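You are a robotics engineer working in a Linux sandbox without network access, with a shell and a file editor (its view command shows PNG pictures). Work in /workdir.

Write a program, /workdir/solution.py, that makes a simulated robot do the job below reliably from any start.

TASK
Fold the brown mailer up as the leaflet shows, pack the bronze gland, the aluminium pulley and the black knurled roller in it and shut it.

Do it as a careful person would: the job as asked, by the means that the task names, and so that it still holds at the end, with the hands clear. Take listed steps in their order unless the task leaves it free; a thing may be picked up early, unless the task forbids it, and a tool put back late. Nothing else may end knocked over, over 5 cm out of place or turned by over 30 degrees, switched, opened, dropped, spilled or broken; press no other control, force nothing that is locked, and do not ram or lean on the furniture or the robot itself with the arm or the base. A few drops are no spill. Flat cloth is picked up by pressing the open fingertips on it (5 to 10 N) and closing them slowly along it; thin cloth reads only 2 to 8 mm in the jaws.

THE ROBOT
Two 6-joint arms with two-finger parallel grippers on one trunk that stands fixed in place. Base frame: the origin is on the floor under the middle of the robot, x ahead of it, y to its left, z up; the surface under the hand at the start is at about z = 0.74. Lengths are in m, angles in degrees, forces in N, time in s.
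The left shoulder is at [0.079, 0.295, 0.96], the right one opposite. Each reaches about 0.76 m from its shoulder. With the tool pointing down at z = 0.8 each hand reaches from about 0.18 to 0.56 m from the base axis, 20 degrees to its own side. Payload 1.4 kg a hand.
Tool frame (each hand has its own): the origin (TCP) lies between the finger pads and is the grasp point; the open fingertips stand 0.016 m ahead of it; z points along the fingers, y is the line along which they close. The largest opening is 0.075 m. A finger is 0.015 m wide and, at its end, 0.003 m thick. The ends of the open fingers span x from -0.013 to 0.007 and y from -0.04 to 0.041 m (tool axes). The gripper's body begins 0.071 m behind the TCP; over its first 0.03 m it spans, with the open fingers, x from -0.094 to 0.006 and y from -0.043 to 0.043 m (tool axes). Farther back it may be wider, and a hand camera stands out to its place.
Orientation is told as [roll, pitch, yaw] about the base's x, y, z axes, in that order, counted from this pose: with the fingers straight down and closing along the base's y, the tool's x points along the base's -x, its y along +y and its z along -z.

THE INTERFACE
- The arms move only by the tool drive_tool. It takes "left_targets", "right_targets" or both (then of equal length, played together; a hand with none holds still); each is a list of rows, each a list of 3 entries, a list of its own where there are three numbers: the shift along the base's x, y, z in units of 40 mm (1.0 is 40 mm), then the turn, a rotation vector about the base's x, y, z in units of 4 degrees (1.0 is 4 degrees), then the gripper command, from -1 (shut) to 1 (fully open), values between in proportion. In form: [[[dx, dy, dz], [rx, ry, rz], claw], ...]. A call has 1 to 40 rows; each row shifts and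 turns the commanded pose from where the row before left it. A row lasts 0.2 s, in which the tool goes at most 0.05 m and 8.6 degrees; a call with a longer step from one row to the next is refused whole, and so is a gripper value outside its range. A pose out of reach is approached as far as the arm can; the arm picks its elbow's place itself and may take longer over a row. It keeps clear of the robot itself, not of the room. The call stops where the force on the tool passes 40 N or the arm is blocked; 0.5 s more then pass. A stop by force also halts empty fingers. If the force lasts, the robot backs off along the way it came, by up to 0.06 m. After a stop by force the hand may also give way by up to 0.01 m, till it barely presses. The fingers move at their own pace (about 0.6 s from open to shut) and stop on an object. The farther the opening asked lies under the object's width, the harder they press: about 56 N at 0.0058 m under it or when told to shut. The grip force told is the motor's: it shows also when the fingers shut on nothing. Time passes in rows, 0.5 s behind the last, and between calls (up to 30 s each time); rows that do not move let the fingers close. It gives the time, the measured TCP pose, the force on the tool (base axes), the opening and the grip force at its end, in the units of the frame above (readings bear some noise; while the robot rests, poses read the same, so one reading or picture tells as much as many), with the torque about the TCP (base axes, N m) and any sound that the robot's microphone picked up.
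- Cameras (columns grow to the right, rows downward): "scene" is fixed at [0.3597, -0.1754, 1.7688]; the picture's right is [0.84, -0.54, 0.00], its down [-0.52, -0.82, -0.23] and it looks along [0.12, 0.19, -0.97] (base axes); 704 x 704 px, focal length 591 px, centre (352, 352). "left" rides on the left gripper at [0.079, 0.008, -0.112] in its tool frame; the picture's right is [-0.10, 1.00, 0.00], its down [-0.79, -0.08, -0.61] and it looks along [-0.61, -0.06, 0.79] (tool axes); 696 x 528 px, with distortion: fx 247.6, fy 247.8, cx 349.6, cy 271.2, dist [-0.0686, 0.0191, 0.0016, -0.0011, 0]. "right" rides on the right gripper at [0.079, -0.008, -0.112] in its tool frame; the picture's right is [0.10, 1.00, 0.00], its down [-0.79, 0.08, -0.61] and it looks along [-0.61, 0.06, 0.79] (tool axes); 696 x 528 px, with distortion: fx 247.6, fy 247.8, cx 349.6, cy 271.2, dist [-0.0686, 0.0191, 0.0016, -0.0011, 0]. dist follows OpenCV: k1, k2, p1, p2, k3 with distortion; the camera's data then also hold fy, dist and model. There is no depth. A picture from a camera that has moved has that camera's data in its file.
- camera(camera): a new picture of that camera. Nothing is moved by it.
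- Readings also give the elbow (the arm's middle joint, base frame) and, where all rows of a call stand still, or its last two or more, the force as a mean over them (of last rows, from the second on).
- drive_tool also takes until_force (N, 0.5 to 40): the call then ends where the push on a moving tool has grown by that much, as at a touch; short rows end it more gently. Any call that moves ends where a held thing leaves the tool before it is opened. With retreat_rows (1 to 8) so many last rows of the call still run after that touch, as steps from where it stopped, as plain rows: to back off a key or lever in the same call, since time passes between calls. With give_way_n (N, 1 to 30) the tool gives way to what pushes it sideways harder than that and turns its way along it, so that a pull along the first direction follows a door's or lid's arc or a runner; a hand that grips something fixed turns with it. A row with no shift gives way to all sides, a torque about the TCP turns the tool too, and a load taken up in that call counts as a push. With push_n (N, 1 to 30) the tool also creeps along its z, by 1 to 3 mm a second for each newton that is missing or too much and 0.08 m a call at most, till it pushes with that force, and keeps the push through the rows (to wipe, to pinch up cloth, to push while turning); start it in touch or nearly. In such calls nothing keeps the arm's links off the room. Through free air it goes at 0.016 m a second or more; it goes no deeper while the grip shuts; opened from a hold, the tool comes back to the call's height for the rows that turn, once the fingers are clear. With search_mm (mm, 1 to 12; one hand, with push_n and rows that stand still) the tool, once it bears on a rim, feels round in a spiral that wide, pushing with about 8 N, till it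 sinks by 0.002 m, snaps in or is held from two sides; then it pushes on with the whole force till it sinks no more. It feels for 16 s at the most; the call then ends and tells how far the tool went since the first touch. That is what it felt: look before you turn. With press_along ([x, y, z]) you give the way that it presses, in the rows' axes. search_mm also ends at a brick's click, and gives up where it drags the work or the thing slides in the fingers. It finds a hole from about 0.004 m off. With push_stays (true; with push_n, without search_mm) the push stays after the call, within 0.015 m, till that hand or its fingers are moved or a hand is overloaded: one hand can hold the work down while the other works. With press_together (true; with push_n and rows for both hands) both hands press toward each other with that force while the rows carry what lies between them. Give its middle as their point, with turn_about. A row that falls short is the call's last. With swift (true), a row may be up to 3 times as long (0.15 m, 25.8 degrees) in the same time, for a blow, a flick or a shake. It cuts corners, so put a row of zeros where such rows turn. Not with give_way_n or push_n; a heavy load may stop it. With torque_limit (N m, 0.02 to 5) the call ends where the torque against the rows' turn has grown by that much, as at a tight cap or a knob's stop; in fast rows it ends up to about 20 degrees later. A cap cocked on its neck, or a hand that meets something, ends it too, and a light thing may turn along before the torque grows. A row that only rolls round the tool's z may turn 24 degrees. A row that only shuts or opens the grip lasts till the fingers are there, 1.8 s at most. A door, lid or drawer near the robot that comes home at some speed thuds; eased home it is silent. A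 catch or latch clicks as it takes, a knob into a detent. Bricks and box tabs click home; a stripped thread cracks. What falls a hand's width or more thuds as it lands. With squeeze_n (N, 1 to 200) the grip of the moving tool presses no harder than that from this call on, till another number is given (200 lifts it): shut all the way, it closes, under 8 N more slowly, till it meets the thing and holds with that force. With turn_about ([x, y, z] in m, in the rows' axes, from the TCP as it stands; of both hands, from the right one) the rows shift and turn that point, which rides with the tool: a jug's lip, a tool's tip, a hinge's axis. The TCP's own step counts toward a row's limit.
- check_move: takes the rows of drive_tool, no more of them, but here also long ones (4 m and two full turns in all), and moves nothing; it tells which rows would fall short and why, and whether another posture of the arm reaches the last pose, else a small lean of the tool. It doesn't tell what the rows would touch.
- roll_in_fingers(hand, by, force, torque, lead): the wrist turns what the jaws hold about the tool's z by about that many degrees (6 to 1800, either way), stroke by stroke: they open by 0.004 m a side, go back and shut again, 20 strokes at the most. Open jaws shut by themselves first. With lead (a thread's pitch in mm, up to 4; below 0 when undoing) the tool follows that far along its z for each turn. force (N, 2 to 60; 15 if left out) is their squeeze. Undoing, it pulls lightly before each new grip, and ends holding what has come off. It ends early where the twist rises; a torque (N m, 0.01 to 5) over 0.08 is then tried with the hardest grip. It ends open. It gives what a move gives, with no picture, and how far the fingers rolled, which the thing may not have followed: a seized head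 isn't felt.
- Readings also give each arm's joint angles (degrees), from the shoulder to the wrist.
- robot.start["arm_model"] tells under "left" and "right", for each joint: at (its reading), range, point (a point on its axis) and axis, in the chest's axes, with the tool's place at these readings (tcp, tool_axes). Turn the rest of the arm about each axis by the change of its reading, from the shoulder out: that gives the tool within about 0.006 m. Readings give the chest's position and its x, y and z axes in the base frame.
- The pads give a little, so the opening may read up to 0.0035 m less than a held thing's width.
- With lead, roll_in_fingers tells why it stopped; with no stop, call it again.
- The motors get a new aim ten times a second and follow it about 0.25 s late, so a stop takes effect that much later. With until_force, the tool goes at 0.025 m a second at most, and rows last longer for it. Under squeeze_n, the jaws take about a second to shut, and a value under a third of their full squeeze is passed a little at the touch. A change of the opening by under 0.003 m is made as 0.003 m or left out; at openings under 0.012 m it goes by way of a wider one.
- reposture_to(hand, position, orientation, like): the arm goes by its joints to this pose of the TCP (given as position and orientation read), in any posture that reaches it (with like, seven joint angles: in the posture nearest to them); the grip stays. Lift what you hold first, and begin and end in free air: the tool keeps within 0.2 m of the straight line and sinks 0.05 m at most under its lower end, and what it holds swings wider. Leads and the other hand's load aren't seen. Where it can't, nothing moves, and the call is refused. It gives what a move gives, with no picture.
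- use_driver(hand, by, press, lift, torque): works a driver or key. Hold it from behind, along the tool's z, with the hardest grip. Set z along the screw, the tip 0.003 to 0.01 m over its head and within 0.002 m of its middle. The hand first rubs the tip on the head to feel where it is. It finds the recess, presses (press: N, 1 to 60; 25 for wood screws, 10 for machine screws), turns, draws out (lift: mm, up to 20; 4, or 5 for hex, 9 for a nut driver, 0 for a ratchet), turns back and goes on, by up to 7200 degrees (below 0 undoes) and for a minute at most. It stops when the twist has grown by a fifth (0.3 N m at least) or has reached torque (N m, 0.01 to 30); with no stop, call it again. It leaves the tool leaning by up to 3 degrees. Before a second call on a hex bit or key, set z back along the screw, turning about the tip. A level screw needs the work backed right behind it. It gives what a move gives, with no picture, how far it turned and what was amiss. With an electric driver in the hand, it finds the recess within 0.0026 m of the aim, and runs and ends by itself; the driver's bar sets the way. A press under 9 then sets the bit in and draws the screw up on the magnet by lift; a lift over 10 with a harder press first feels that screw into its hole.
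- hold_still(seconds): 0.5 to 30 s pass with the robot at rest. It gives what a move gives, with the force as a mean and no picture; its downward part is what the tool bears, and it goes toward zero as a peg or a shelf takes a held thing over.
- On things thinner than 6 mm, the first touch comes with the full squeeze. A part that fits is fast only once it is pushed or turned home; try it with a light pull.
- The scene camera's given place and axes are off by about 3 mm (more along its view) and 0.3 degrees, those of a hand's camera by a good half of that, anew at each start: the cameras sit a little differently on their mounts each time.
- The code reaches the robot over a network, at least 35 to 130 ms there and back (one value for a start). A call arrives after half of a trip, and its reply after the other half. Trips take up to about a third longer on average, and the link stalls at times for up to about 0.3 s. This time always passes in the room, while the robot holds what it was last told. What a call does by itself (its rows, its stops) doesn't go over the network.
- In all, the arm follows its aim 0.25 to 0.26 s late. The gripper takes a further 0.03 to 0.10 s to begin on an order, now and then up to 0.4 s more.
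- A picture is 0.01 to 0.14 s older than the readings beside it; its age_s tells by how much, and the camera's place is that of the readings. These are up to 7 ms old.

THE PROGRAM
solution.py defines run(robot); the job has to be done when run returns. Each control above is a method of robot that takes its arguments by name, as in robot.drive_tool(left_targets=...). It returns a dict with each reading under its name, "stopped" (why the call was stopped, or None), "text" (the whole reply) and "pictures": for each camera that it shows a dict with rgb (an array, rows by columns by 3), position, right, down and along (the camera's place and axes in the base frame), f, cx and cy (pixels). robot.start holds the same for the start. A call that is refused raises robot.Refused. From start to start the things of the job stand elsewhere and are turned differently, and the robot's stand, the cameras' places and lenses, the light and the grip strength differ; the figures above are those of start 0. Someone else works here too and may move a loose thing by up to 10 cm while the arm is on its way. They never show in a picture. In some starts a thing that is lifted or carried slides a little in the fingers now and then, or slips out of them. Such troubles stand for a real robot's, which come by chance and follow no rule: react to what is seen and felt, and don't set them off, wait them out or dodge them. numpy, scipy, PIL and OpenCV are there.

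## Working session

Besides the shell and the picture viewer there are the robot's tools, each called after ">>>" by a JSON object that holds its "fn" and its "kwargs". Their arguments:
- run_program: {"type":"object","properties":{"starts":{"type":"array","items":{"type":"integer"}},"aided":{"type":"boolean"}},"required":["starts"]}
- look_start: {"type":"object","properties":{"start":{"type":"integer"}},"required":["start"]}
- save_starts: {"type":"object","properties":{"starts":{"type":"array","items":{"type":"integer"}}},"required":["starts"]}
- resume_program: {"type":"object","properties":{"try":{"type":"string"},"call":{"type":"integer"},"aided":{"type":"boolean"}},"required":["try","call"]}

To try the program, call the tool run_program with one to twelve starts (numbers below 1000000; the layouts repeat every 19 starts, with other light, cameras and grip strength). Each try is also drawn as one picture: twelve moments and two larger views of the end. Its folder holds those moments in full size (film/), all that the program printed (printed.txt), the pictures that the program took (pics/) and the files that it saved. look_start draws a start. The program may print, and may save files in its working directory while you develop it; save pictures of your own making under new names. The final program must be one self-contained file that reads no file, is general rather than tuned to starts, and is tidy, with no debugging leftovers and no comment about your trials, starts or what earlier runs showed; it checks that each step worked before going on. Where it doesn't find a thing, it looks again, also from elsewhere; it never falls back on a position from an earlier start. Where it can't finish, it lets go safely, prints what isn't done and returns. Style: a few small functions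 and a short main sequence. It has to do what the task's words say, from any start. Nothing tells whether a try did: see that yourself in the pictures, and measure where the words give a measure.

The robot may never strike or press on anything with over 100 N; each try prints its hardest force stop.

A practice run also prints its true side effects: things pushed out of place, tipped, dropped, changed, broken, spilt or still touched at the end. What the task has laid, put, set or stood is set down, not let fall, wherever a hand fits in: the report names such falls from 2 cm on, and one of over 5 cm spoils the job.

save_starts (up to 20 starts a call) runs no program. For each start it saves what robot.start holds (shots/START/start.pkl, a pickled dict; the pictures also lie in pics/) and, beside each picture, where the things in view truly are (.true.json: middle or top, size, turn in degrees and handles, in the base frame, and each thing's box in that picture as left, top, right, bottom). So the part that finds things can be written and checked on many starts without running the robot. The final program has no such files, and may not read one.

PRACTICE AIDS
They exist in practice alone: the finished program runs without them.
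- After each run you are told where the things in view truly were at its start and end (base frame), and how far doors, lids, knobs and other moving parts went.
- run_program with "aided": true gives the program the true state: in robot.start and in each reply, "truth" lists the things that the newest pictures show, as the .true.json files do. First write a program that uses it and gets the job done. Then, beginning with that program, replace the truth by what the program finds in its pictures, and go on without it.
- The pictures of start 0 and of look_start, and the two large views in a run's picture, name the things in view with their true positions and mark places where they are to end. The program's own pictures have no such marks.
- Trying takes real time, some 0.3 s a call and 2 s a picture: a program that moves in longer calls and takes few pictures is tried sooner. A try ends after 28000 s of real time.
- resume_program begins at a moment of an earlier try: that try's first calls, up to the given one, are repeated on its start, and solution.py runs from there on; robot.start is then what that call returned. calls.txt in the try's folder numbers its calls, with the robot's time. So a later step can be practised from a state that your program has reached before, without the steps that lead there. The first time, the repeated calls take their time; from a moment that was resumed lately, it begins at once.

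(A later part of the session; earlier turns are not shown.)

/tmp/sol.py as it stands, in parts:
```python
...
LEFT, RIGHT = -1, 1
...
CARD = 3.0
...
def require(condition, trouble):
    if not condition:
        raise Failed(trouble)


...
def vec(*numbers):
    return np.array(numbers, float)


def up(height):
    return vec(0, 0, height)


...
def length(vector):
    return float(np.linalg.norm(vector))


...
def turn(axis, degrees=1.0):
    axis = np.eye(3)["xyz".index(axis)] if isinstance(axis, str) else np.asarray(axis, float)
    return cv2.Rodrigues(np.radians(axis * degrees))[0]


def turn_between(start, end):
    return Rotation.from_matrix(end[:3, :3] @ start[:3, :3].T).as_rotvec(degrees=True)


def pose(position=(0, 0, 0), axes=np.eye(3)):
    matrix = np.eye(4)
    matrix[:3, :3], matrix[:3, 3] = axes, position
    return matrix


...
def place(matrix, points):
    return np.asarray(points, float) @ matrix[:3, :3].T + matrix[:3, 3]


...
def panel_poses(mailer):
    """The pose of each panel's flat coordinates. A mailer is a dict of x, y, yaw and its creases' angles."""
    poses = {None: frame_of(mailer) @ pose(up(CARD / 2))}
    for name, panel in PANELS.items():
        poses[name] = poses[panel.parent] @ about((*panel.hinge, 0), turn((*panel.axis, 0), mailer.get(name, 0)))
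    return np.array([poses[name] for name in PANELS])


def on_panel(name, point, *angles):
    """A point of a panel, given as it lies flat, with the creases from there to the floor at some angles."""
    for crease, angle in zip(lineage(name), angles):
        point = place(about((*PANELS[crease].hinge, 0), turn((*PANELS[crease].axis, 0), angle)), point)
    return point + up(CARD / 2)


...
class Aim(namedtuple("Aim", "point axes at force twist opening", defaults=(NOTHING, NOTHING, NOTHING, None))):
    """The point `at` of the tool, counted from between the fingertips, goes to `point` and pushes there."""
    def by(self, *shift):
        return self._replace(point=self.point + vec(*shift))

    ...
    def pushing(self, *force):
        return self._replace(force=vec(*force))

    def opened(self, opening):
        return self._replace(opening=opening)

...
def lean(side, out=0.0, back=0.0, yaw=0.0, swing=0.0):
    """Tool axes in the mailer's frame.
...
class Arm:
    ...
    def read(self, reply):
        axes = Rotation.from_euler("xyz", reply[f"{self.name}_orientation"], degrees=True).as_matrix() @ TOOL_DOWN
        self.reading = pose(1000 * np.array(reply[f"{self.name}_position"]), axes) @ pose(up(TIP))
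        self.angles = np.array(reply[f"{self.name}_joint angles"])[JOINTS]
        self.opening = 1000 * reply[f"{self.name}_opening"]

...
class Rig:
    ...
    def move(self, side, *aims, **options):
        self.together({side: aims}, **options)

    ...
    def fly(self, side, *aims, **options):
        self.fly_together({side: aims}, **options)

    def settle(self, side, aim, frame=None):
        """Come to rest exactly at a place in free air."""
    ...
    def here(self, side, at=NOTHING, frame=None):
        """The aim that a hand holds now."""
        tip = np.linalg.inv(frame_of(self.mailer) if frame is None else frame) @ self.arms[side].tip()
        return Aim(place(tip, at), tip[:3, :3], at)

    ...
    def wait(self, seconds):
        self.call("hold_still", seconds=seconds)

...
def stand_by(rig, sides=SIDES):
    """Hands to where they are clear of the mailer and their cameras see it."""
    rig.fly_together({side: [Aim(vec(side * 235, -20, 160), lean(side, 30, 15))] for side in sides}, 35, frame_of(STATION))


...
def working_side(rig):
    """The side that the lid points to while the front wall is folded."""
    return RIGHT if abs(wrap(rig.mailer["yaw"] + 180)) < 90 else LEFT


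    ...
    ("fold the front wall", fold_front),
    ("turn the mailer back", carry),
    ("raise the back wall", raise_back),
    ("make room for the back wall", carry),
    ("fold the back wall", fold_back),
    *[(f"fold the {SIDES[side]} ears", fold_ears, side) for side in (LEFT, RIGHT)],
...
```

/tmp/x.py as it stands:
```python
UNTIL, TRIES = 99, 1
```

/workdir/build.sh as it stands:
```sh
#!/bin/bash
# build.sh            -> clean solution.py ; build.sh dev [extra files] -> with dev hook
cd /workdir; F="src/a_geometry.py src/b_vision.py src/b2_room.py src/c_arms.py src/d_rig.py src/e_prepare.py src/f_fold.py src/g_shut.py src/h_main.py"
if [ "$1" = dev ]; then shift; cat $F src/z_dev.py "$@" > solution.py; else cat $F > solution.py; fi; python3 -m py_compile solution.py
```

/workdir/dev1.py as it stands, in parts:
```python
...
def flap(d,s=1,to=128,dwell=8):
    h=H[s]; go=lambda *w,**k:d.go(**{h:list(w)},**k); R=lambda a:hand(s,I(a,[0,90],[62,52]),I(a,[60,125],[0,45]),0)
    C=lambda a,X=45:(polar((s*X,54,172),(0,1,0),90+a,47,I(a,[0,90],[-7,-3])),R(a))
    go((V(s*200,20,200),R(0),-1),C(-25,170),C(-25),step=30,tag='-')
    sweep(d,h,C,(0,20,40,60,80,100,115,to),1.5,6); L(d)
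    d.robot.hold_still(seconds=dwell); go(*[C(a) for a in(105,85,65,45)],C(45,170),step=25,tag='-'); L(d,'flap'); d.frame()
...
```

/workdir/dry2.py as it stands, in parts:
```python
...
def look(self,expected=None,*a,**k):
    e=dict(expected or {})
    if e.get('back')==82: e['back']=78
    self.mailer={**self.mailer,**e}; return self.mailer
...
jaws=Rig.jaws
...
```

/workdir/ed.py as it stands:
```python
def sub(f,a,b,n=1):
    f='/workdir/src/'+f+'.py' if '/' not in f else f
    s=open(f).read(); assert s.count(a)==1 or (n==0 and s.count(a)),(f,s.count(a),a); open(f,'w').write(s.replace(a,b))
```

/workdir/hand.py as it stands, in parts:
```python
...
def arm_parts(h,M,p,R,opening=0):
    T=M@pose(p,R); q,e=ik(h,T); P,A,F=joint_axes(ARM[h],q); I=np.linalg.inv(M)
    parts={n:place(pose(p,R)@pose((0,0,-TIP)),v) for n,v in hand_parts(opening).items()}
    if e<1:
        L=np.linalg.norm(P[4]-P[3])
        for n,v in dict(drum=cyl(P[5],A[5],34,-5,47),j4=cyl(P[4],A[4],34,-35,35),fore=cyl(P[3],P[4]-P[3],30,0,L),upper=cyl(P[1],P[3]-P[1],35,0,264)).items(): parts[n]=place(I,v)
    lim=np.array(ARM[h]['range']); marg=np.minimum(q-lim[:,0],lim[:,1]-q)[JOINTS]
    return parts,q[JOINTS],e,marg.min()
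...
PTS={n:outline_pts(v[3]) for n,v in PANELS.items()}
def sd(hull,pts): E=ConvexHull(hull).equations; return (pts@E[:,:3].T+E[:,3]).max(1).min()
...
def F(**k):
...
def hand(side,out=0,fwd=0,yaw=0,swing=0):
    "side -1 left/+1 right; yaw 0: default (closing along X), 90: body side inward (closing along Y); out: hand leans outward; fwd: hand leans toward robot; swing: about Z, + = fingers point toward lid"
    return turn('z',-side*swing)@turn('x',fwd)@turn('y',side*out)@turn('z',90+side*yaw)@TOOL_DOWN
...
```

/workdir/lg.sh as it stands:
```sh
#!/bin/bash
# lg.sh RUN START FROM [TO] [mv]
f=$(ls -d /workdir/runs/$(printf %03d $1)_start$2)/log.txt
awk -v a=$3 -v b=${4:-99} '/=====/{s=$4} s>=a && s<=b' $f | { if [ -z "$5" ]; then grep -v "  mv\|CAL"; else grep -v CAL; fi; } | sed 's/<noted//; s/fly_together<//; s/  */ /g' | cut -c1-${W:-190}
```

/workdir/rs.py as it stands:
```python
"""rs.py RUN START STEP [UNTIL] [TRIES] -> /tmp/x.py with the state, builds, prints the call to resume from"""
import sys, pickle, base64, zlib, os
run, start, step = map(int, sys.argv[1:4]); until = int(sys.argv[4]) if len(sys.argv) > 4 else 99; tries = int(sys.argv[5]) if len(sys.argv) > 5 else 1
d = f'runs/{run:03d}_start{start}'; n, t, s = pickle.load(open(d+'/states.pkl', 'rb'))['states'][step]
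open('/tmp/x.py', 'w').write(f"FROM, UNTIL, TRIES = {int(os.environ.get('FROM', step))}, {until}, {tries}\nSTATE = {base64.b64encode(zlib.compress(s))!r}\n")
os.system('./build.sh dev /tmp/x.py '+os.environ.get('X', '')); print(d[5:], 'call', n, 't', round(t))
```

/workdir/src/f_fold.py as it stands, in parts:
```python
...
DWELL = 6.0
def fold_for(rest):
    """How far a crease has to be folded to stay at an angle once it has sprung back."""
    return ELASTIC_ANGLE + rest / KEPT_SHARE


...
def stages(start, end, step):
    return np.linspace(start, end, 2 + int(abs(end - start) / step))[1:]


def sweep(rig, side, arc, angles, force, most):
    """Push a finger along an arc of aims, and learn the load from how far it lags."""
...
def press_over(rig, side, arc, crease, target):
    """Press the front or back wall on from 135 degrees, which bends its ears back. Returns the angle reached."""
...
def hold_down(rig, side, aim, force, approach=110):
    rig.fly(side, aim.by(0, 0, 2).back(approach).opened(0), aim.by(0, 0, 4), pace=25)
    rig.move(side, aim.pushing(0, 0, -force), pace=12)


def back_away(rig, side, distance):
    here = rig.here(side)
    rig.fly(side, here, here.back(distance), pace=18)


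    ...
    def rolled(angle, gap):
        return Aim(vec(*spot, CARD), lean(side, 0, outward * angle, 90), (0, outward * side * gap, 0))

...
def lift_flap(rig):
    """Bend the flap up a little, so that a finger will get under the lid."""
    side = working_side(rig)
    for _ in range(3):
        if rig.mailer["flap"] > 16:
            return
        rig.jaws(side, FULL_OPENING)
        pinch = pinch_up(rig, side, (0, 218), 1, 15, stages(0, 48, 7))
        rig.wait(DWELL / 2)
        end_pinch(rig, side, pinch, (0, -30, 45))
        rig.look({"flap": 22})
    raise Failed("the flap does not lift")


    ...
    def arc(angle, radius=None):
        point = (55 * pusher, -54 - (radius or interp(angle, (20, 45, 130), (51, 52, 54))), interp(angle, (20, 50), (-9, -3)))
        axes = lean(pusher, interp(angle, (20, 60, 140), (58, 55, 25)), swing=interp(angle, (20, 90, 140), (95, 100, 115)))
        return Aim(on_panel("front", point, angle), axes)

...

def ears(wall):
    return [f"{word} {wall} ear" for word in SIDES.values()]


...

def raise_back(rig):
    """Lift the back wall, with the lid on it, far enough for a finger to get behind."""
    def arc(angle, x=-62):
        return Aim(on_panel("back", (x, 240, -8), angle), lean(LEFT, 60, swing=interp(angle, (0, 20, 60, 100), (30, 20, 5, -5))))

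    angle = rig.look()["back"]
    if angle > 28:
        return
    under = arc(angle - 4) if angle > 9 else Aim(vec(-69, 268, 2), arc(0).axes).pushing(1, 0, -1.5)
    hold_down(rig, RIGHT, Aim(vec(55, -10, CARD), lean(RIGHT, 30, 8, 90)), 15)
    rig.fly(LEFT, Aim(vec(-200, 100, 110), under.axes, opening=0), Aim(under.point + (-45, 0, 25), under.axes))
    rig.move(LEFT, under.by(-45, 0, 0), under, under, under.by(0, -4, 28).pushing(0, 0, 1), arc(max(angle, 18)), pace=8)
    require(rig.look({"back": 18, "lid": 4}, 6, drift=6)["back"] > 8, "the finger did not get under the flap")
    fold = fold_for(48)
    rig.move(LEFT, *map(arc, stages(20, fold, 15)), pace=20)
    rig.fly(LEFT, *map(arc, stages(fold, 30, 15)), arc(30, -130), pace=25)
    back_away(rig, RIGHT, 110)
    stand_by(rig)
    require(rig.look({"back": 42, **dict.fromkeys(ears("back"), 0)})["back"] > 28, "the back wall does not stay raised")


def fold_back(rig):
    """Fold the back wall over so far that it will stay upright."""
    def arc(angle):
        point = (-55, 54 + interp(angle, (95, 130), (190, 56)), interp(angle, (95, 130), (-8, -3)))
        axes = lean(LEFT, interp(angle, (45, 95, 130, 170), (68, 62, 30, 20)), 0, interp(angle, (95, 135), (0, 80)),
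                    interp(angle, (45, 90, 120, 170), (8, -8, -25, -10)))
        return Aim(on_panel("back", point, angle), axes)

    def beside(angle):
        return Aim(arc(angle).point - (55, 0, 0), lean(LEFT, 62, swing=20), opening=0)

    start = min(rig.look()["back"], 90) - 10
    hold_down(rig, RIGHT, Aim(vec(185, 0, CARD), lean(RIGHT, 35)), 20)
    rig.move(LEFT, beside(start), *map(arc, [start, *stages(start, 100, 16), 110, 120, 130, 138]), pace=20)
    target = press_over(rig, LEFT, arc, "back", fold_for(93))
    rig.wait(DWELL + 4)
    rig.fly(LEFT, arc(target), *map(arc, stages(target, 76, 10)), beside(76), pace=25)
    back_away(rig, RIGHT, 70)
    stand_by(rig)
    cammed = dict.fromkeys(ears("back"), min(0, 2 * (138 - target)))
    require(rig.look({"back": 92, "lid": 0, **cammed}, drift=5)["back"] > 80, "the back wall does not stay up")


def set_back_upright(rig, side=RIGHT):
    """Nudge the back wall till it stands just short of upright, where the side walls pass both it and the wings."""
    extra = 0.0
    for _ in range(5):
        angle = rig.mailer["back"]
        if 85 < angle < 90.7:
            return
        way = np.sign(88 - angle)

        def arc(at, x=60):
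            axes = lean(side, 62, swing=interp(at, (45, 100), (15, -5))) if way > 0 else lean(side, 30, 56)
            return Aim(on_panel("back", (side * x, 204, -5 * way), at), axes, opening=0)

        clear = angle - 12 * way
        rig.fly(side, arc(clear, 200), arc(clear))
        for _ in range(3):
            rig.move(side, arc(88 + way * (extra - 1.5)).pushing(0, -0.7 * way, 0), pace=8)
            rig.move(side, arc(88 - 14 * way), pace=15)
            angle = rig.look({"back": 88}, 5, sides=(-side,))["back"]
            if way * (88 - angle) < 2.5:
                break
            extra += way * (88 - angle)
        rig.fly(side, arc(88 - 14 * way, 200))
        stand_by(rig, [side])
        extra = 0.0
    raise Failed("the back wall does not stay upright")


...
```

```bash
cd /workdir && ls runs/085_start0/film runs/085_start0/pics | grep -v json | tail -42 | tr '\n' ' '; cat mont.py | head -30; grep -n "def back1" -A32 dev1.py | cut -c1-200
```

```text
092_right.png 103_scene.png 104_right.png 107_scene.png 108_left.png 109_right.png 116_scene.png 117_left.png 118_right.png 125_scene.png 126_left.png 127_right.png 147_scene.png 148_left.png 149_right.png 150_scene.png 151_left.png 152_right.png 167_scene.png 168_left.png 169_right.png 192_scene.png 193_left.png 194_right.png 198_scene.png 199_left.png 200_right.png 212_scene.png 213_left.png 214_right.png 226_scene.png 227_left.png 228_right.png 229_scene.png 230_left.png 231_right.png 238_scene.png 239_left.png 240_right.png 246_scene.png 247_left.png 248_right.png import sys,glob,os
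from PIL import Image,ImageDraw
run=sys.argv[1]
if run=='last': run=sorted(glob.glob('/workdir/runs/*'))[-1]
elif not os.path.isdir(run): run=sorted(glob.glob(f'/workdir/runs/{run}*'))[-1]
pat=sys.argv[2] if len(sys.argv)>2 else ''
sl=eval('slice('+sys.argv[3]+')') if len(sys.argv)>3 else slice(None)
cols=int(sys.argv[4]) if len(sys.argv)>4 else 3
w=int(sys.argv[5]) if len(sys.argv)>5 else 520
F=[f for f in sorted(glob.glob(run+'/pics/*.png'),key=lambda f:(int(os.path.basename(f).split('_')[0]),f)) if any(p in os.path.basename(f) for p in pat.split(',')) and '/000_' not in f][sl]
ims=[Image.open(f) for f in F]; ims=[i.resize((w,int(i.height*w/i.width)),Image.LANCZOS) for i in ims]
h=max(i.height for i in ims)
W=Image.new('RGB',(cols*w,h*((len(F)+cols-1)//cols)))
for k,(f,i) in enumerate(zip(F,ims)):
    ImageDraw.Draw(i).text((3,3),os.path.basename(f),fill=(255,255,0)); W.paste(i,((k%cols)*w,(k//cols)*h))
W.save('/workdir/v/a.png'); print(run,len(F))
252:def back1(d):
253-    R=lambda a:hand(-1,60,0,0,I(a,[0,60,100],[22,5,-5])); C=lambda a,X=-62:(polar((X,54,1.5),(0,1,0),a,186,-8),R(a))
254-    d.go(left=[(V(-200,100,110),R(0),-1),(V(-130,235,60),R(0))],tag='-')
255-    def under(): d.go(left=[C(6,-120),C(6),C(13)],step=20,tag='under'); d.look('left')
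256-    back_pinch(d,1,under)
257-    hold(d,1,(55,-10),hand(1,30,8,90),above=60,n=15); d.look('left','right'); d.frame(); assert d.A['B']>6
258-    d.go(left=[C(a) for a in(20,30,45,60,75,90)],step=20); L(d)
259-    d.go(left=[C(a) for a in(75,60,45,33)]+[C(33,-130)],step=25,tag='-'); away(d,1,110); L(d,'back1'); d.frame(); assert d.A['B']>25
260-
261-def sweep(d,h,C,angles,f,most):
262-    "follow the arc C(a)=(tip,R) in steps, learning the load from the lag"
263-    side=np.zeros(3)
264-    for a in angles:
265-        p,R=C(a)[:2]; n=C(a+1)[0]-C(a-1)[0]; n/=np.linalg.norm(n); side-=n*(side@n)
266-        d.go(**{h:[(p+side,R,f*n)]},step=12,tag='-'); e=(p-d.tip(h))*(not d.fake)
267-        f=np.clip(f+0.2*(e@n),0.01,most); side+=np.clip(0.6*(e-n*(e@n)),-4,4); print(f'  sw{a} {e@n:.0f} {e-n*(e@n)} f{f:.1f}',end='')
268-    print()
269-def wall_pose(s,a,X=40,out=35,r=42): return polar((s*X,-54,1.5),(0,-1,0),a,r),hand(s,out,90-a,90)
270-def grip_front(d,s,a=82):
271-    h=H[s]; p,R=wall_pose(s,d.A['F'] if not d.fake else 83); go=lambda *w,**k:d.go(**{h:list(w)},**k)
272-    go((p+[0,0,80],R,-0.1),(p+[0,0,40],R),step=30,tag='-'); e=settle(d,h,p,R); d.jaws(h,0,squeeze_n=30); go((*wall_pose(s,a),(0,0,-4)),step=10,tag='-')
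273-def free_front(d,s,to=None,o=26):
274-    h=H[s]; T=np.linalg.inv(d.M)@d.arm[h].true(); p,R=T[:3,3],T[:3,:3]
275-    d.go(**{h:[(p,R)]},tag='-'); d.jaws(h,o,squeeze_n=200); d.go(**{h:[(p+[0,0,50],R),(p+[0,0,50]+(to or [s*90,0,40]),R)]},step=25,tag='-')
276-def nudge(d,s,to=98,frm=60):
277-    h=H[s]; R=lambda a:hand(s,62,0,0,I(a,[45,100],[15,-5])); C=lambda a,X=60:(polar((s*X,54,1.5),(0,1,0),a,150,-6),R(a))
278-    d.go(**{h:[(V(s*200,100,140),R(50),-1),C(frm,180),C(frm)]+[C(a) for a in(72,80)]},step=25,tag='-'); d.go(**{h:[(*C(to),V(0,-1,0))]},step=8,tag='nudged'); L(d)
279-    d.go(**{h:[C(a) for a in(80,75)]+[C(75,180)]},step=15,tag='-'); L(d)
280-def chain_up(d,s):
281-    h,g=H[s],H[-s]; p,Q=wall_pose(-s,86); T=pose((0,0,10))@about((0,54,0),turn('x',-12)@turn('y',-3*s))
282-    R=lambda a:hand(s,I(a,[20,50,90],[58,52,25]),I(a,[20,60],[0,20]),0)
283-    C=lambda a:(polar((s*98.3,-10,1.5),(s,0,0),a,118,I(a,[20,50],[-9,-3])),R(a))
284-    d.go(**{g:[(place(T,p),T[:3,:3]@Q)],h:[(V(s*250,-10,120),R(0),-1)]},step=25,tag='lifted')
```

```bash
cd /workdir && python3 - <<'E'
from ed import sub
sub('f_fold','''    def arc(angle, x=-62):
        return Aim(on_panel("back", (x, 240, -8), angle), lean''','''    def arc(angle):
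        point = (interp(angle, (15, 40), (-60, -42)), 240, -8)
        return Aim(on_panel("back", point, angle), lean''')
sub('f_fold','''under.by(0, -4, 28).pushing(0, 0, 1), arc(max(angle, 18)), pace=8)
    require(rig.look({"back": 18, "lid": 4}, 6, drift=6)["back"] > 8, "the finger did not get under the flap")
    fold = fold_for(48)
    rig.move(LEFT, *map(arc, stages(20, fold, 15)), pace=20)
    rig.fly(LEFT, *map(arc, stages(fold, 30, 15)), arc(30, -130), pace=25)
''','''under.by(6, -4, 28).pushing(2, 0, 1), pace=10)
    sweep(rig, LEFT, arc, stages(max(angle, 8), fold_for(48), 13), 1.5, 4)
    rig.fly(LEFT, *map(arc, stages(fold_for(48), 30, 15)), arc(30).by(-85, 0, 0), pace=25)
''')
sub('f_fold','''    rig.fly(side, rolled(-2, gap).by(0, 0, 50), rolled(-2, gap).by(0, 0, 15))
    rig.settle(side, rolled(-2, gap).by(0, 0, 6))
    force = (0, -4 * outward, -24)
    rig.move(side, rolled(-2, gap), rolled(-2, gap).pushing(0, 0, -24), rolled(-2, gap).pushing(*force))
''','''    flat, force = rolled(-3.5, gap), (0, -4 * outward, -24)
    rig.fly(side, flat.by(0, 0, 50), flat.by(0, 0, 15))
    rig.settle(side, flat.by(0, 0, 7))
    rig.move(side, flat, flat.pushing(0, 0, -24), flat.pushing(*force))
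''')
sub('f_fold','(22 * holder, -47)','(22 * holder, -49.5)')
sub('z_dev','''(f" F{p[-1].force}" if length(p[-1].force) else '')''','''(f" F{p[-1].force} a{turn_between(p[-1].axes, self.here(s, p[-1].at, frame).axes)}" if length(p[-1].force) else '')''')
E
python3 dry2.py 0 | cut -c1-200; ./build.sh dev /tmp/x.py; python3 rs.py 85 4 7
```

```text
mailer [438, 74, -60] edge 276.0
dry ok 1 372 calls 640 s
085_start4 call 120 t 145
```

>>> {"fn": "resume_program", "kwargs": {"try": "085_start4", "call": 120, "aided": true}}

```text
start 4: the program ran to its end; ended at 271 s after 93 calls; force stops 0; side effects: none; picture: runs/086_start4/film.png
truly, at the start (base frame, m): brown mailer middle [0.5, -0.004, 0.741], turned 35.0 degrees; bronze gland middle [0.38, 0.416, 0.748], turned 142.0 degrees; brown mailer inside top [0.497, 0.0, 0.743], turned 35.0 degrees; aluminium pulley middle [0.486, 0.318, 0.748], turned -1.0 degrees; black knurled roller middle [0.382, -0.178, 0.748], turned -124.0 degrees; brown mailer tuck flap middle [0.355, 0.205, 0.741], turned to -0.0 degrees (shut 90.0, open 0.0); brown mailer lid middle [0.401, 0.138, 0.741], turned to -0.0 degrees (shut 90.0, open 0.0); brown mailer left back ear middle [0.353, -0.001, 0.741], turned to 0.0 degrees (shut 90.0, open 0.0); brown mailer left inner wall middle [0.332, -0.12, 0.741], turned to 0.0 degrees (shut 90.0, open 0.0); brown mailer left wall top middle [0.362, -0.099, 0.741], turned to 0.0 degrees (shut 90.0, open 0.0); brown mailer left lid wing middle [0.31, 0.075, 0.741], turned to 0.0 degrees (shut 90.0, open 0.0); brown mailer left outer wall middle [0.391, -0.079, 0.741], turned to -0.0 degrees (shut 90.0, open 0.0); brown mailer right lid wing middle [0.493,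 0.201, 0.741], turned to 0.0 degrees (shut 90.0, open 0.0); brown mailer back wall middle [0.45, 0.068, 0.741], turned to -0.0 degrees (shut 90.0, open 0.0); brown mailer left front ear middle [0.451, -0.142, 0.741], turned to -0.0 degrees (shut 90.0, open 0.0); brown mailer right back ear middle [0.549, 0.134, 0.741], turned to 0.0 degrees (shut 90.0, open 0.0)
truly, at the end (base frame, m): brown mailer middle [0.396, -0.005, 0.741], turned -87.0 degrees; bronze gland middle [0.38, 0.416, 0.748], turned 142.0 degrees; brown mailer inside top [0.4, -0.005, 0.743], turned -87.0 degrees; aluminium pulley middle [0.546, 0.433, 0.748], turned 11.0 degrees; black knurled roller middle [0.368, -0.446, 0.748], turned -169.0 degrees; brown mailer left inner wall middle [0.386, 0.198, 0.742], turned to 0.0 degrees (shut 90.0, open 0.0); brown mailer right inner wall middle [0.406, -0.209, 0.742], turned to -0.0 degrees (shut 90.0, open 0.0); brown mailer left wall top middle [0.388, 0.162, 0.742], turned to -0.0 degrees (shut 90.0, open 0.0); brown mailer right front ear middle [0.342, -0.127, 0.773], turned to -1.0 degrees (shut 90.0, open 0.0); brown mailer right wall top middle [0.405, -0.173, 0.742], turned to -0.0 degrees (shut 90.0, open 0.0); brown mailer left front ear middle [0.331, 0.11, 0.773], turned to -1.0 degrees (shut 90.0, open 0.0); brown mailer left outer wall middle [0.39, 0.126, 0.742], turned to 0.0 degrees (shut 90.0, open 0.0); brown mailer right outer wall middle [0.403, -0.137, 0.742], turned to 0.0 degrees (shut 90.0, open 0.0); brown mailer left back ear middle [0.474, 0.117, 0.752], turned to 0.1 degrees (shut 90.0, open 0.0); brown mailer right back ear middle [0.486, -0.12, 0.752], turned to 0.0 degrees (shut 90.0, open 0.0); brown mailer left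 lid wing middle [0.545, 0.113, 0.799], turned to 0.1 degrees (shut 90.0, open 0.0)
truly, parts that move: brown mailer tuck flap turns from 90 (shut) to 0 (open) degrees: -0 at the start, -0 to 49.7 on the way, 25.5 at the end; brown mailer lid turns from 90 (shut) to 0 (open) degrees: -0 at the start, -0 to 56.2 on the way, 25.2 at the end; brown mailer left back ear turns from 90 (shut) to 0 (open) degrees: 0 at the start, 0 to 0.1 on the way, 0.1 at the end; brown mailer left inner wall turns from 90 (shut) to 0 (open) degrees: 0 at the start, 0 to 0 on the way, 0 at the end; brown mailer left wall top turns from 90 (shut) to 0 (open) degrees: 0 at the start, 0 to 0 on the way, -0 at the end; brown mailer left lid wing turns from 90 (shut) to 0 (open) degrees: 0 at the start, 0 to 0.1 on the way, 0.1 at the end; brown mailer left outer wall turns from 90 (shut) to 0 (open) degrees: -0 at the start, -0 to 0.1 on the way, 0 at the end; brown mailer right lid wing turns from 90 (shut) to 0 (open) degrees: 0 at the start, 0 to 0.1 on the way, 0.1 at the end
t261 9 raise the back wall: the back wall does not stay raised
GAVE UP
t 271
```

```bash
cd /workdir && W=170 ./lg.sh 86 4 7 7 mv | grep "pinch\|jaws\|LOOK"; W=170 ./lg.sh 86 4 8 99
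```

```text
[123 t0] LOOK fold_front [400.4 46.2 -16.2] [ 0.4 7.2 -0.2] sh0.94 Fl=26(24)
[125 t150] jaws l 75.0 -> 74.7 0.0
[131 t159] mv move<pinch_up l [-22. -49.5 3. ] e[-1.4 1.8 -2.6] F[ 0. 4. -24.] a[-1.6 1. 0.6]
[132 t165] jaws l 0 -> 71.4 9.1
[133 t167] mv move<pinch_up l [-22. -49.5 3. ] e[-2.5 1.9 -3.4] F[ 0. 4. -24.] a[0.2 0.2 0.5]
[134 t168] mv move<pinch_up l [-22. -49.5 3. ] e[-3.6 2.8 -4.1] F[ 0. 4. -24.] a[1. 0.3 0.5]
[135 t168] mv move<pinch_up l [-22. -49.5 3. ] e[-3.9 3.2 -4.4] F[ 0. 4. -24.] a[1.3 0.6 0.5]
[136 t169] mv move<pinch_up l [-22. -49.5 3. ] e[-4.4 3.6 -4.8] F[ 0. 4. -24.] a[2. 0.7 0.5]
[140 t170] LOOK fold_front [402.6 50.6 -16.1] [ 2.6 11.6 -0.1] sh0.88 F=20(25) Fl=26 ro=-3(0)
[142 t174] mv end_pinch<fold_front l [-22. -49.5 3. ] e[-2.1 -3.5 -0.7] F[ 0. 0. -12.] a[-0.3 0.4 0.2]
[164 t202] LOOK fold_front [404. 51.7 -14.9] [2. 6.7 0.1] sh0.94 F=83 Fl=27 lfe=-3(-1) rfe=-5(-1)
[170 t209] LOOK fold_front [403.8 52. -15.3] [ 1.8 7. -0.3] sh0.96 F=82 Fl=25 rfe=-3(-1)
[170 t209] ===== 8 turn the mailer back
[176 t218] jaws l 0 -> 3.0 14.3
[179 t223] jaws l 36 -> 35.9 0.1
[185 t229] LOOK carry [398.5 0.1 -88.4] [ 1.5 5.1 -0.4] sh0.97 F=79 Fl=25
[185 t229] ===== 9 raise the back wall
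[188 t229] LOOK raise_back [398.6 0. -88.4] [ 1.6 5. -0.4] sh0.97 F=79 Fl=25
[206 t261] LOOK raise_back [397.8 0.7 -87.2] [ 1.8 5.7 -0.2] sh0.90 F=79 B=27 Lid=10 Fl=30 lbe=-5(0) rbe=-5(0)
[206 t261] FAILED the back wall does not stay raised
[206 t261] EXC the back wall does not stay raised
[208 t264] jaws l 0 -> 0.0 43.2
[211 t268] jaws r 0 -> 0.0 41.2
[213 t271] END
```

```bash
cd /workdir
python3 - <<'E'
from ed import sub
s=open('src/f_fold.py').read()
a=s.index('def raise_back(rig):'); b=s.index('def set_back_upright(')
s=s[:a]+'''def fold_back(rig):
    """Fold the back wall over so far that it will stay upright."""
    def arc(angle):
        point = (-55, 54 + interp(angle, (95, 125), (110, 56)), interp(angle, (95, 125), (-8, -3)))
        axes = lean(LEFT, interp(angle, (45, 95, 130, 170), (76, 62, 30, 20)), min(angle - 90, 0), interp(angle, (95, 135), (0, 80)),
                    interp(angle, (45, 90, 120, 170), (-4, -8, -25, -10)))
        return Aim(on_panel("back", point, angle), axes, opening=0)

    def beside(angle):
        return Aim(arc(angle).point + (-110, 0, 20), lean(LEFT, 62, swing=15), opening=0)

    start = min(rig.look()["back"], 90) - 8
    hold_down(rig, RIGHT, Aim(vec(185, 0, CARD), lean(RIGHT, 35)), 20)
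    rig.move(LEFT, beside(start), *map(arc, [start, *stages(start, 100, 16), 110, 120, 130, 138]), pace=20)
    target = press_over(rig, LEFT, arc, "back", fold_for(93))
    rig.wait(DWELL + 4)
    rig.fly(LEFT, arc(target), *map(arc, stages(target, 76, 10)), beside(76), pace=25)
    back_away(rig, RIGHT, 70)
    stand_by(rig)
    require(rig.look({"back": 92, "lid": 0, "flap": 20, **dict.fromkeys(ears("back"), -30)}, drift=5)["back"] > 80, "the back wall does not stay up")


'''+s[b:]
s=s.replace('''def ears(wall):''','''def raise_back(rig):
    """Swing the back wall up by the flap. The flap is bent back meanwhile, which keeps the lid's crease straight."""
    side = working_side(rig)

    def arc(angle, flap, load=0.0):
        force = turn("x", angle) @ (0, 2 * load, 2.2 * load)
        return Aim(on_panel("flap", (side * 15, 262, 0), flap, 0, angle), lean(side, 25, max(angle + flap, 32) - 90, 90),
                   force=force, twist=vec(-0.24 * load, 0, 0))

    seen = rig.look()
    if seen["back"] > 42:
        return
    grip = arc(seen["back"], seen["flap"] + seen["lid"])
    outside = grip.by(*(turn("x", seen["back"] + seen["flap"] + seen["lid"]) @ (side * 15, 34, 0)))
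    hold_down(rig, -side, Aim(vec(0, 15, CARD), lean(-side, 0, 15, 90)), 16)
    rig.fly(side, outside.by(0, 0, 90).opened(20), outside.by(0, 0, 20))
    rig.settle(side, outside)
    rig.move(side, grip)
    require(rig.jaws(side, 0, 40) > 1.0, "the fingers missed the flap")
    rig.move(side, *[arc(angle, max(32 - angle, 8), 1) for angle in stages(seen["back"], fold_for(56), 10)], pace=14)
    rig.wait(DWELL / 2)
    rig.move(side, *[arc(angle, 20) for angle in stages(fold_for(56), 54, 12)], pace=18)
    rig.jaws(side, 30)
    back_away(rig, side, 60)
    back_away(rig, -side, 120)
    require(rig.look({"back": 54, "lid": 0, "flap": 20}, drift=6)["back"] > 42, "the back wall does not stay raised")


def ears(wall):''')
s=s.replace('''"""Bend the flap up a little, so that a finger will get under the lid."""''','''"""Bend the flap up a little, so that it can be gripped."""''')
open('src/f_fold.py','w').write(s)
sub('h_main','''    ("turn the mailer back", carry),
    ("raise the back wall", raise_back),
    ("make room for the back wall", carry),
''','''    ("raise the back wall", raise_back),
    ("turn the mailer back", carry),
''')
E
for s in 0 4 16; do python3 dry2.py $s; done 2>&1 | cut -c1-220; sed -n 1,200p hand.py | grep -n "^def " 
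```

```text
mailer [438, 74, -60] edge 276.0
call 97  grip_front:1182<carry:1201  hands=-30@11/11 j4-j4
call 98  settle:722<grip_front:1183<carry:1201  hands=-28@3/3 j4-drum
call 99  jaws:735<grip_front:1184<carry:1201  hands=-28@1/3 j4-drum
call 100  carry:1203  hands=-31@7/14 j4-motor
call 101  let_go_upward:1189<carry:1205  hands=-29@1/1 j4-drum
call 102  jaws:735<let_go_upward:1190<carry:1205  hands=-29@1/3 j4-drum
call 103  let_go_upward:1191<carry:1205  hands=-30@4/4 j4-j4
call 104  stand_by:795<carry:1206  hands=-27@1/20 drum-motor
call 107  fold_back:1224  l UNREACH=-23@16/38 J5
dry ok 1 369 calls 641 s
mailer [500, -4, 35] edge 232.0
call 79  raise_back:1159  l J4=3@9/12
call 88  grip_front:1182<carry:1201  hands=-30@11/11 j4-j4
call 89  settle:722<grip_front:1183<carry:1201  hands=-29@3/3 j4-drum
call 90  jaws:735<grip_front:1184<carry:1201  hands=-29@1/3 j4-drum
call 91  carry:1203  hands=-31@4/12 j4-motor
call 92  let_go_upward:1189<carry:1205  hands=-30@1/1 j4-drum
call 93  jaws:735<let_go_upward:1190<carry:1205  hands=-30@1/3 j4-drum
call 94  let_go_upward:1191<carry:1205  hands=-30@4/4 j4-j4
call 95  stand_by:795<carry:1206  hands=-26@1/20 drum-motor
call 98  fold_back:1224  l UNREACH=-23@16/38 J5
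dry ok 2 360 calls 618 s
mailer [313, 54, -97] edge 184.0
call 85  hold_down:1057<raise_back:1158  l J6=1@22/27
call 86  hold_down:1058<raise_back:1158  l J6=3@1/9
call 95  back_away:1063<raise_back:1168  l J6=1@13/13
call 96  grip_front:1182<carry:1201  hands=-30@11/11 j4-j4
call 97  settle:722<grip_front:1183<carry:1201  hands=-26@1/3 motor-j4
call 98  jaws:735<grip_front:1184<carry:1201  hands=-25@1/3 motor-j4
call 99  carry:1203  hands=-31@10/14 motor-j4
call 100  let_go_upward:1189<carry:1205  hands=-27@1/1 motor-motor
call 101  jaws:735<let_go_upward:1190<carry:1205  hands=-27@1/3 motor-motor
call 102  let_go_upward:1191<carry:1205  hands=-29@4/4 j4-j4
call 103  stand_by:795<carry:1206  hands=-26@1/21 motor-drum
call 106  fold_back:1224  l UNREACH=-23@16/38 J5
dry ok 2 368 calls 635 s
6:def down(yaw=0,lean=0,toward=0): return turn('z',toward)@turn('y',-lean)@turn('z',-toward)@turn('z',yaw)@TOOL_DOWN
7:def rotvec(R): return Rotation.from_matrix(R).as_rotvec(degrees=True)
8:def box(x0,x1,y0,y1,z0,z1): return np.array([(x,y,z) for x in(x0,x1) for y in(y0,y1) for z in(z0,z1)],float)
9:def cyl(c,axis,r,h0,h1,n=10):
13:def hand_parts(opening):
24:def ik(h,T,q=None):
33:def arm_parts(h,M,p,R,opening=0):
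41:def outline_pts(o,step=5):
47:def sd(hull,pts): E=ConvexHull(hull).equations; return (pts@E[:,:3].T+E[:,3]).max(1).min()
48:def dense(v):
50:def F(**k):
61:def check(tag,folds,left=None,right=None,xc=400,yc=0,near=12,draw=False,yaw=-90):
80:def render(w=400):
93:def hand(side,out=0,fwd=0,yaw=0,swing=0):
96:def arcp(r,a): return r*np.cos(np.radians(a)),1.5+r*np.sin(np.radians(a))
```

```bash
cd /workdir && sed -n 24,100p hand.py | cut -c1-260
```

```text
def ik(h,T,q=None):
    m=ARM[h]; q=np.array(m['at'] if q is None else q,float)
    for i in range(60):
        P,A,F=joint_axes(m,q); F=F@pose((0,0,TIP)); J=np.r_[np.cross(np.radians(A),F[:3,3]-P).T,3*A.T][:,JOINTS]
        e=np.r_[T[:3,3]-F[:3,3],3*rotvec(T[:3,:3]@F[:3,:3].T)]
        if np.abs(e).max()<0.2: break
        dq=np.linalg.solve(J.T@J+1e-2*np.eye(6),J.T@e); q[JOINTS]+=dq*min(1,15/np.abs(dq).max())
        q=np.clip(q,*np.array(m['range']).T)
    return q,np.abs(e).max()
def arm_parts(h,M,p,R,opening=0):
    T=M@pose(p,R); q,e=ik(h,T); P,A,F=joint_axes(ARM[h],q); I=np.linalg.inv(M)
    parts={n:place(pose(p,R)@pose((0,0,-TIP)),v) for n,v in hand_parts(opening).items()}
    if e<1:
        L=np.linalg.norm(P[4]-P[3])
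        for n,v in dict(drum=cyl(P[5],A[5],34,-5,47),j4=cyl(P[4],A[4],34,-35,35),fore=cyl(P[3],P[4]-P[3],30,0,L),upper=cyl(P[1],P[3]-P[1],35,0,264)).items(): parts[n]=place(I,v)
    lim=np.array(ARM[h]['range']); marg=np.minimum(q-lim[:,0],lim[:,1]-q)[JOINTS]
    return parts,q[JOINTS],e,marg.min()
def outline_pts(o,step=5):
    o=np.array(o,float); lo,hi=o.min(0),o.max(0)
    G=[(x,y) for x in np.arange(lo[0],hi[0],step) for y in np.arange(lo[1],hi[1],step) if cv2.pointPolygonTest(np.float32(o),(x,y),False)>0]
    for a,b in zip(o,np.roll(o,-1,0)): G+=list(np.linspace(a,b,int(np.linalg.norm(b-a)/2)+2))
    return np.c_[np.array(G),np.zeros(len(G))]
PTS={n:outline_pts(v[3]) for n,v in PANELS.items()}
def sd(hull,pts): E=ConvexHull(hull).equations; return (pts@E[:,:3].T+E[:,3]).max(1).min()
def dense(v):
    i,j=np.triu_indices(len(v),1); return np.vstack([v]+[v[i]*t+v[j]*(1-t) for t in(.25,.5,.75)])
def F(**k):
    "F=front B=back L=lid Fl=flap; e,o,t,i,w with optional l/r prefix"
    full={'e':['front ear','back ear'],'fe':['front ear'],'be':['back ear'],'o':['outer'],'t':['top'],'i':['inner'],'w':['wing']}; out={}
    for n,a in k.items():
        if n in('F','B','L','Fl'): out[dict(F='front',B='back',L='lid',Fl='flap')[n]]=a; continue
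        sides=['left','right']
        if n not in full: sides=[dict(l='left',r='right')[n[0]]]; n=n[1:]
        for s in sides:
            for w in full[n]: out[f'{s} {w}']=a
    return out
SCENES=[]
def check(tag,folds,left=None,right=None,xc=400,yc=0,near=12,draw=False,yaw=-90):
    M=pose((xc,yc,740),turn('z',yaw)); PP=panel_poses(folds); pts={n:place(PP[n],PTS[n]) for n in PANELS}; out=[]; A={}
    plate=place(np.linalg.inv(M),box(-100,178,-450,450,800,890)); trunk=place(np.linalg.inv(M),box(-100,150,-200,200,890,1200))
    for h,w in(('left',left),('right',right)):
        if w is None: continue
        parts,q,e,marg=arm_parts(h,M,*w); A[h]=parts; s=f'{h[0].upper()}:'+(f' UNREACH {e:.0f} {q}' if e>1 else f' lim{marg:.0f}{q}' if marg<10 else '')
        for n,P in pts.items():
            d,k=min((sd(v,P)-1.5,k) for k,v in parts.items())
            if d<near: s+=f' {"".join(x[0] for x in n.split()) if " " in n else n}/{k}={d:.0f}'
        d,k=min((v[:,2].min(),k) for k,v in parts.items() if k[:2] not in('f0','f1'))
        if d<near: s+=f' table/{k}={d:.0f}'
        d,k=min((min(sd(plate,dense(v)),sd(trunk,dense(v))),k) for k,v in parts.items() if k!='upper')
        if d<25: s+=f' plate/{k}={d:.0f}'
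        out.append(s)
    if len(A)==2:
        d,k=min((min(sd(v,dense(u)),sd(u,dense(v))),a+'-'+b) for a,v in A['left'].items() for b,u in A['right'].items() if np.linalg.norm(v.mean(0)-u.mean(0))<220) if any(np.linalg.norm(v.mean(0)-u.mean(0))<220 for v in A['left'].values() for u in A['right'].v
        if d<20: out.append(f'hands {k}={d:.0f}')
    print(tag,' | '.join(out))
    if draw: SCENES.append((tag,PP,A))
def render(w=400):
    rows=[]
    for tag,PP,A in SCENES:
        ims=[]
        for ax,c in[(((1,0,0),(0,0,-1)),(0,0,140)),(((0,1,0),(0,0,-1)),(0,0,140)),(((1,0,0),(0,-1,0)),(0,20,0))]:
            im=np.full((int(w*.75),w,3),255,np.uint8); f=lambda P:np.round(((P-c)@np.array(ax).T*w/520+[w/2,w*.375])*16).astype(np.int32)
            for n,v in PANELS.items(): cv2.polylines(im,[f(place(PP[n],np.c_[np.array(v[3],float),np.zeros(len(v[3]))]))],True,(30,90,160),1,cv2.LINE_AA,4)
            for h,parts in A.items():
                for k,v in parts.items():
                    if k!='upper': cv2.polylines(im,[cv2.convexHull(f(v))],True,(200,60,0) if h=='left' else (0,140,0),1,cv2.LINE_AA,4)
            cv2.putText(im,tag,(3,12),0,.4,(0,0,0)); ims.append(im)
        rows.append(np.hstack(ims))
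    cv2.imwrite('/workdir/v/a.png',np.vstack(rows))
def hand(side,out=0,fwd=0,yaw=0,swing=0):
    "side -1 left/+1 right; yaw 0: default (closing along X), 90: body side inward (closing along Y); out: hand leans outward; fwd: hand leans toward robot; swing: about Z, + = fingers point toward lid"
    return turn('z',-side*swing)@turn('x',fwd)@turn('y',side*out)@turn('z',90+side*yaw)@TOOL_DOWN
def arcp(r,a): return r*np.cos(np.radians(a)),1.5+r*np.sin(np.radians(a))
```

```bash
cd /workdir && cat > /tmp/a.py <<'E'
from hand import *
import itertools
def ev(B,r,X,out,back,yaw,sw,xc=392):
    M=pose((xc,0,740),turn('z',-90)); PP=panel_poses(F(B=B,F=80,Fl=20))
    p=np.array([X,54,1.5])+turn('x',B)@np.array([0,r,-8.]); R=hand(-1,out,back,yaw,sw)
    parts,q,e,marg=arm_parts('left',M,p,R)
    if e>1 or marg<4: return None
    d={n:min(sd(v,place(PP[n],PTS[n][::3]))-1.5 for k,v in parts.items() if k not in('upper','fore')) for n in('left wing','left back ear','lid','back')}
    return marg,d,min(v[:,2].min() for v in parts.values())
res=[]
for r,X,out,back,sw in itertools.product((80,110),(-55,-72),(62,70,78),(0,-15,-30),(5,-5,-15)):
    x=ev(50,r,X,out,back,0,sw)
    if x: res.append((min(x[1]['left wing'],x[1]['left back ear'])-min(x[1]['lid'],x[1]['back']),r,X,out,back,sw,round(x[0]),{k[-4:]:round(v) for k,v in x[1].items()},round(x[2])))
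for x in sorted(res,key=lambda x:-x[0])[:12]: print(x[1:])
E
python3 /tmp/a.py
```

```text
(110, -55, 62, 0, -5, 26, {'wing': -9, ' ear': 34, 'lid': -6, 'back': 27}, 79)
(110, -55, 78, 0, 5, 15, {'wing': -9, ' ear': 24, 'lid': -5, 'back': 23}, 55)
(110, -55, 62, 0, 5, 29, {'wing': -9, ' ear': 28, 'lid': -5, 'back': 27}, 79)
(110, -55, 62, -15, 5, 26, {'wing': -9, ' ear': 32, 'lid': -5, 'back': 26}, 57)
(110, -55, 78, -15, 5, 13, {'wing': -9, ' ear': 17, 'lid': -5, 'back': 29}, 31)
(110, -72, 62, 0, 5, 28, {'wing': -7, ' ear': 32, 'lid': -3, 'back': 27}, 79)
(80, -55, 78, 0, 5, 15, {'wing': -10, ' ear': 4, 'lid': -5, 'back': 4}, 32)
(110, -55, 70, -15, 5, 19, {'wing': -9, ' ear': 25, 'lid': -4, 'back': 28}, 44)
(80, -55, 78, -15, 5, 13, {'wing': -10, ' ear': 2, 'lid': -5, 'back': 3}, 8)
(110, -55, 70, 0, 5, 22, {'wing': -9, ' ear': 24, 'lid': -5, 'back': 27}, 68)
(110, -72, 62, 0, -5, 26, {'wing': -8, ' ear': 32, 'lid': -3, 'back': 27}, 79)
(110, -72, 78, -15, 5, 12, {'wing': -7, ' ear': 21, 'lid': -2, 'back': 30}, 31)
```

```bash
cd /workdir && python3 - <<'E'
from ed import sub
sub('f_fold','''lean(LEFT, interp(angle, (45, 95, 130, 170), (76, 62, 30, 20)), min(angle - 90, 0), interp(angle, (95, 135), (0, 80)),
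                    interp(angle, (45, 90, 120, 170), (-4, -8, -25, -10)))''','''lean(LEFT, interp(angle, (95, 130, 170), (62, 30, 20)), interp(angle, (75, 90), (-14, 0)), interp(angle, (95, 135), (0, 80)),
                    interp(angle, (45, 75, 90, 120, 170), (5, -4, -8, -25, -10)))''')
sub('f_fold','Aim(vec(0, 15, CARD), lean(-side, 0, 15, 90)), 16)','Aim(vec(0, 10, CARD), lean(-side, 0, 15, 70)), 16)')
sub('f_fold','''    back_away(rig, -side, 120)
    require(rig.look({"back": 54''','''    back_away(rig, -side, 120)
    rig.fly(-side, Aim(vec(-side * 60, -230, 130), lean(-side, 30, swing=80)))
    require(rig.look({"back": 54''')
E
for s in 0 4 16; do python3 dry2.py $s; done 2>&1 | cut -c1-220
```

```text
mailer [438, 74, -60] edge 276.0
dry ok 1 370 calls 642 s
mailer [500, -4, 35] edge 232.0
call 79  raise_back:1159  l J4=3@9/12
dry ok 2 361 calls 620 s
mailer [313, 54, -97] edge 184.0
call 85  hold_down:1057<raise_back:1158  hands=7@24/24 drum-f4+
dry ok 2 369 calls 636 s
```

```bash
cd /workdir && python3 - <<'E'
from ed import sub
sub('f_fold','''    hold_down(rig, -side, Aim(vec(0, 10, CARD), lean(-side, 0, 15, 70)), 16)
    rig.fly(side, outside.by(0, 0, 90).opened(20), outside.by(0, 0, 20))
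''','''    rig.fly(side, outside.by(0, 0, 70).opened(20), outside.by(0, 0, 20))
    hold_down(rig, -side, Aim(vec(0, 10, CARD), lean(-side, 0, 15, 70)), 16)
''')
sub('f_fold','lean(side, 25, max(angle + flap, 32) - 90, 90)','lean(side, 30, max(angle + flap, 33) - 90, 90)')
sub('f_fold','(side * 15, 34, 0)','(side * 19, 34, 0)')
E
for s in 4 16; do python3 dry2.py $s; done 2>&1 | cut -c1-220; python3 rs.py 86 4 8
```

```text
mailer [500, -4, 35] edge 232.0
dry ok 2 361 calls 619 s
mailer [313, 54, -97] edge 184.0
dry ok 2 369 calls 636 s
086_start4 call 170 t 209
```

>>> {"fn": "resume_program", "kwargs": {"try": "086_start4", "call": 170, "aided": true}}

```text
start 4: the program ran to its end; ended at 263 s after 28 calls; force stops 0; side effects: none; picture: runs/087_start4/film.png
truly, at the start (base frame, m): brown mailer middle [0.5, -0.004, 0.741], turned 35.0 degrees; bronze gland middle [0.38, 0.416, 0.748], turned 142.0 degrees; brown mailer inside top [0.497, 0.0, 0.743], turned 35.0 degrees; aluminium pulley middle [0.486, 0.318, 0.748], turned -1.0 degrees; black knurled roller middle [0.382, -0.178, 0.748], turned -124.0 degrees; brown mailer tuck flap middle [0.355, 0.205, 0.741], turned to -0.0 degrees (shut 90.0, open 0.0); brown mailer lid middle [0.401, 0.138, 0.741], turned to -0.0 degrees (shut 90.0, open 0.0); brown mailer left back ear middle [0.353, -0.001, 0.741], turned to 0.0 degrees (shut 90.0, open 0.0); brown mailer left inner wall middle [0.332, -0.12, 0.741], turned to 0.0 degrees (shut 90.0, open 0.0); brown mailer left wall top middle [0.362, -0.099, 0.741], turned to 0.0 degrees (shut 90.0, open 0.0); brown mailer left lid wing middle [0.31, 0.075, 0.741], turned to 0.0 degrees (shut 90.0, open 0.0); brown mailer left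 outer wall middle [0.391, -0.079, 0.741], turned to -0.0 degrees (shut 90.0, open 0.0); brown mailer right lid wing middle [0.493, 0.201, 0.741], turned to 0.0 degrees (shut 90.0, open 0.0); brown mailer back wall middle [0.45, 0.068, 0.741], turned to -0.0 degrees (shut 90.0, open 0.0); brown mailer left front ear middle [0.451, -0.142, 0.741], turned to -0.0 degrees (shut 90.0, open 0.0); brown mailer right back ear middle [0.549, 0.134, 0.741], turned to 0.0 degrees (shut 90.0, open 0.0)
truly, at the end (base frame, m): brown mailer middle [0.403, 0.053, 0.77], turned -16.0 degrees; bronze gland middle [0.38, 0.416, 0.748], turned 142.0 degrees; brown mailer inside top [0.404, 0.057, 0.769], turned -16.0 degrees; aluminium pulley middle [0.546, 0.433, 0.748], turned 11.0 degrees; black knurled roller middle [0.368, -0.446, 0.748], turned -169.0 degrees; brown mailer left lid wing middle [0.34, 0.241, 0.742], turned to 0.1 degrees (shut 90.0, open 0.0); brown mailer lid middle [0.447, 0.211, 0.742], turned to 0.3 degrees (shut 90.0, open 0.0); brown mailer tuck flap middle [0.469, 0.289, 0.75], turned to 15.7 degrees (shut 90.0, open 0.0); brown mailer left back ear middle [0.309, 0.16, 0.742], turned to 0.1 degrees (shut 90.0, open 0.0); brown mailer back wall middle [0.424, 0.129, 0.742], turned to 30.8 degrees (shut 90.0, open 0.0); brown mailer left front ear middle [0.279, 0.05, 0.828], turned to -1.0 degrees (shut 90.0, open 0.0); brown mailer left outer wall middle [0.276, 0.088, 0.77], turned to 0.7 degrees (shut 90.0, open 0.0); brown mailer front wall middle [0.393, 0.019, 0.828], turned to 79.1 degrees (shut 90.0, open 0.0); brown mailer left wall top middle [0.241, 0.098, 0.771], turned to -0.0 degrees (shut 90.0, open 0.0); brown mailer left inner wall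 middle [0.207, 0.108, 0.771], turned to 0.0 degrees (shut 90.0, open 0.0); brown mailer right lid wing middle [0.554, 0.181, 0.742], turned to 0.0 degrees (shut 90.0, open 0.0)
truly, parts that move: brown mailer tuck flap turns from 90 (shut) to 0 (open) degrees: -0 at the start, -0 to 29.9 on the way, 15.7 at the end; brown mailer lid turns from 90 (shut) to 0 (open) degrees: -0 at the start, -0 to 4.3 on the way, 0.3 at the end; brown mailer left back ear turns from 90 (shut) to 0 (open) degrees: 0 at the start, 0 to 0.1 on the way, 0.1 at the end; brown mailer left inner wall turns from 90 (shut) to 0 (open) degrees: 0 at the start, 0 to 0 on the way, 0 at the end; brown mailer left wall top turns from 90 (shut) to 0 (open) degrees: 0 at the start, 0 to 0 on the way, -0 at the end; brown mailer left lid wing turns from 90 (shut) to 0 (open) degrees: 0 at the start, 0 to 0.1 on the way, 0.1 at the end; brown mailer left outer wall turns from 90 (shut) to 0 (open) degrees: -0 at the start, -0 to 1.1 on the way, 0.7 at the end; brown mailer right lid wing turns from 90 (shut) to 0 (open) degrees: 0 at the start, 0 to 0 on the way, 0 at the end
t251 8 raise the back wall: the mailer does not look as it should
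GAVE UP
t 263
```

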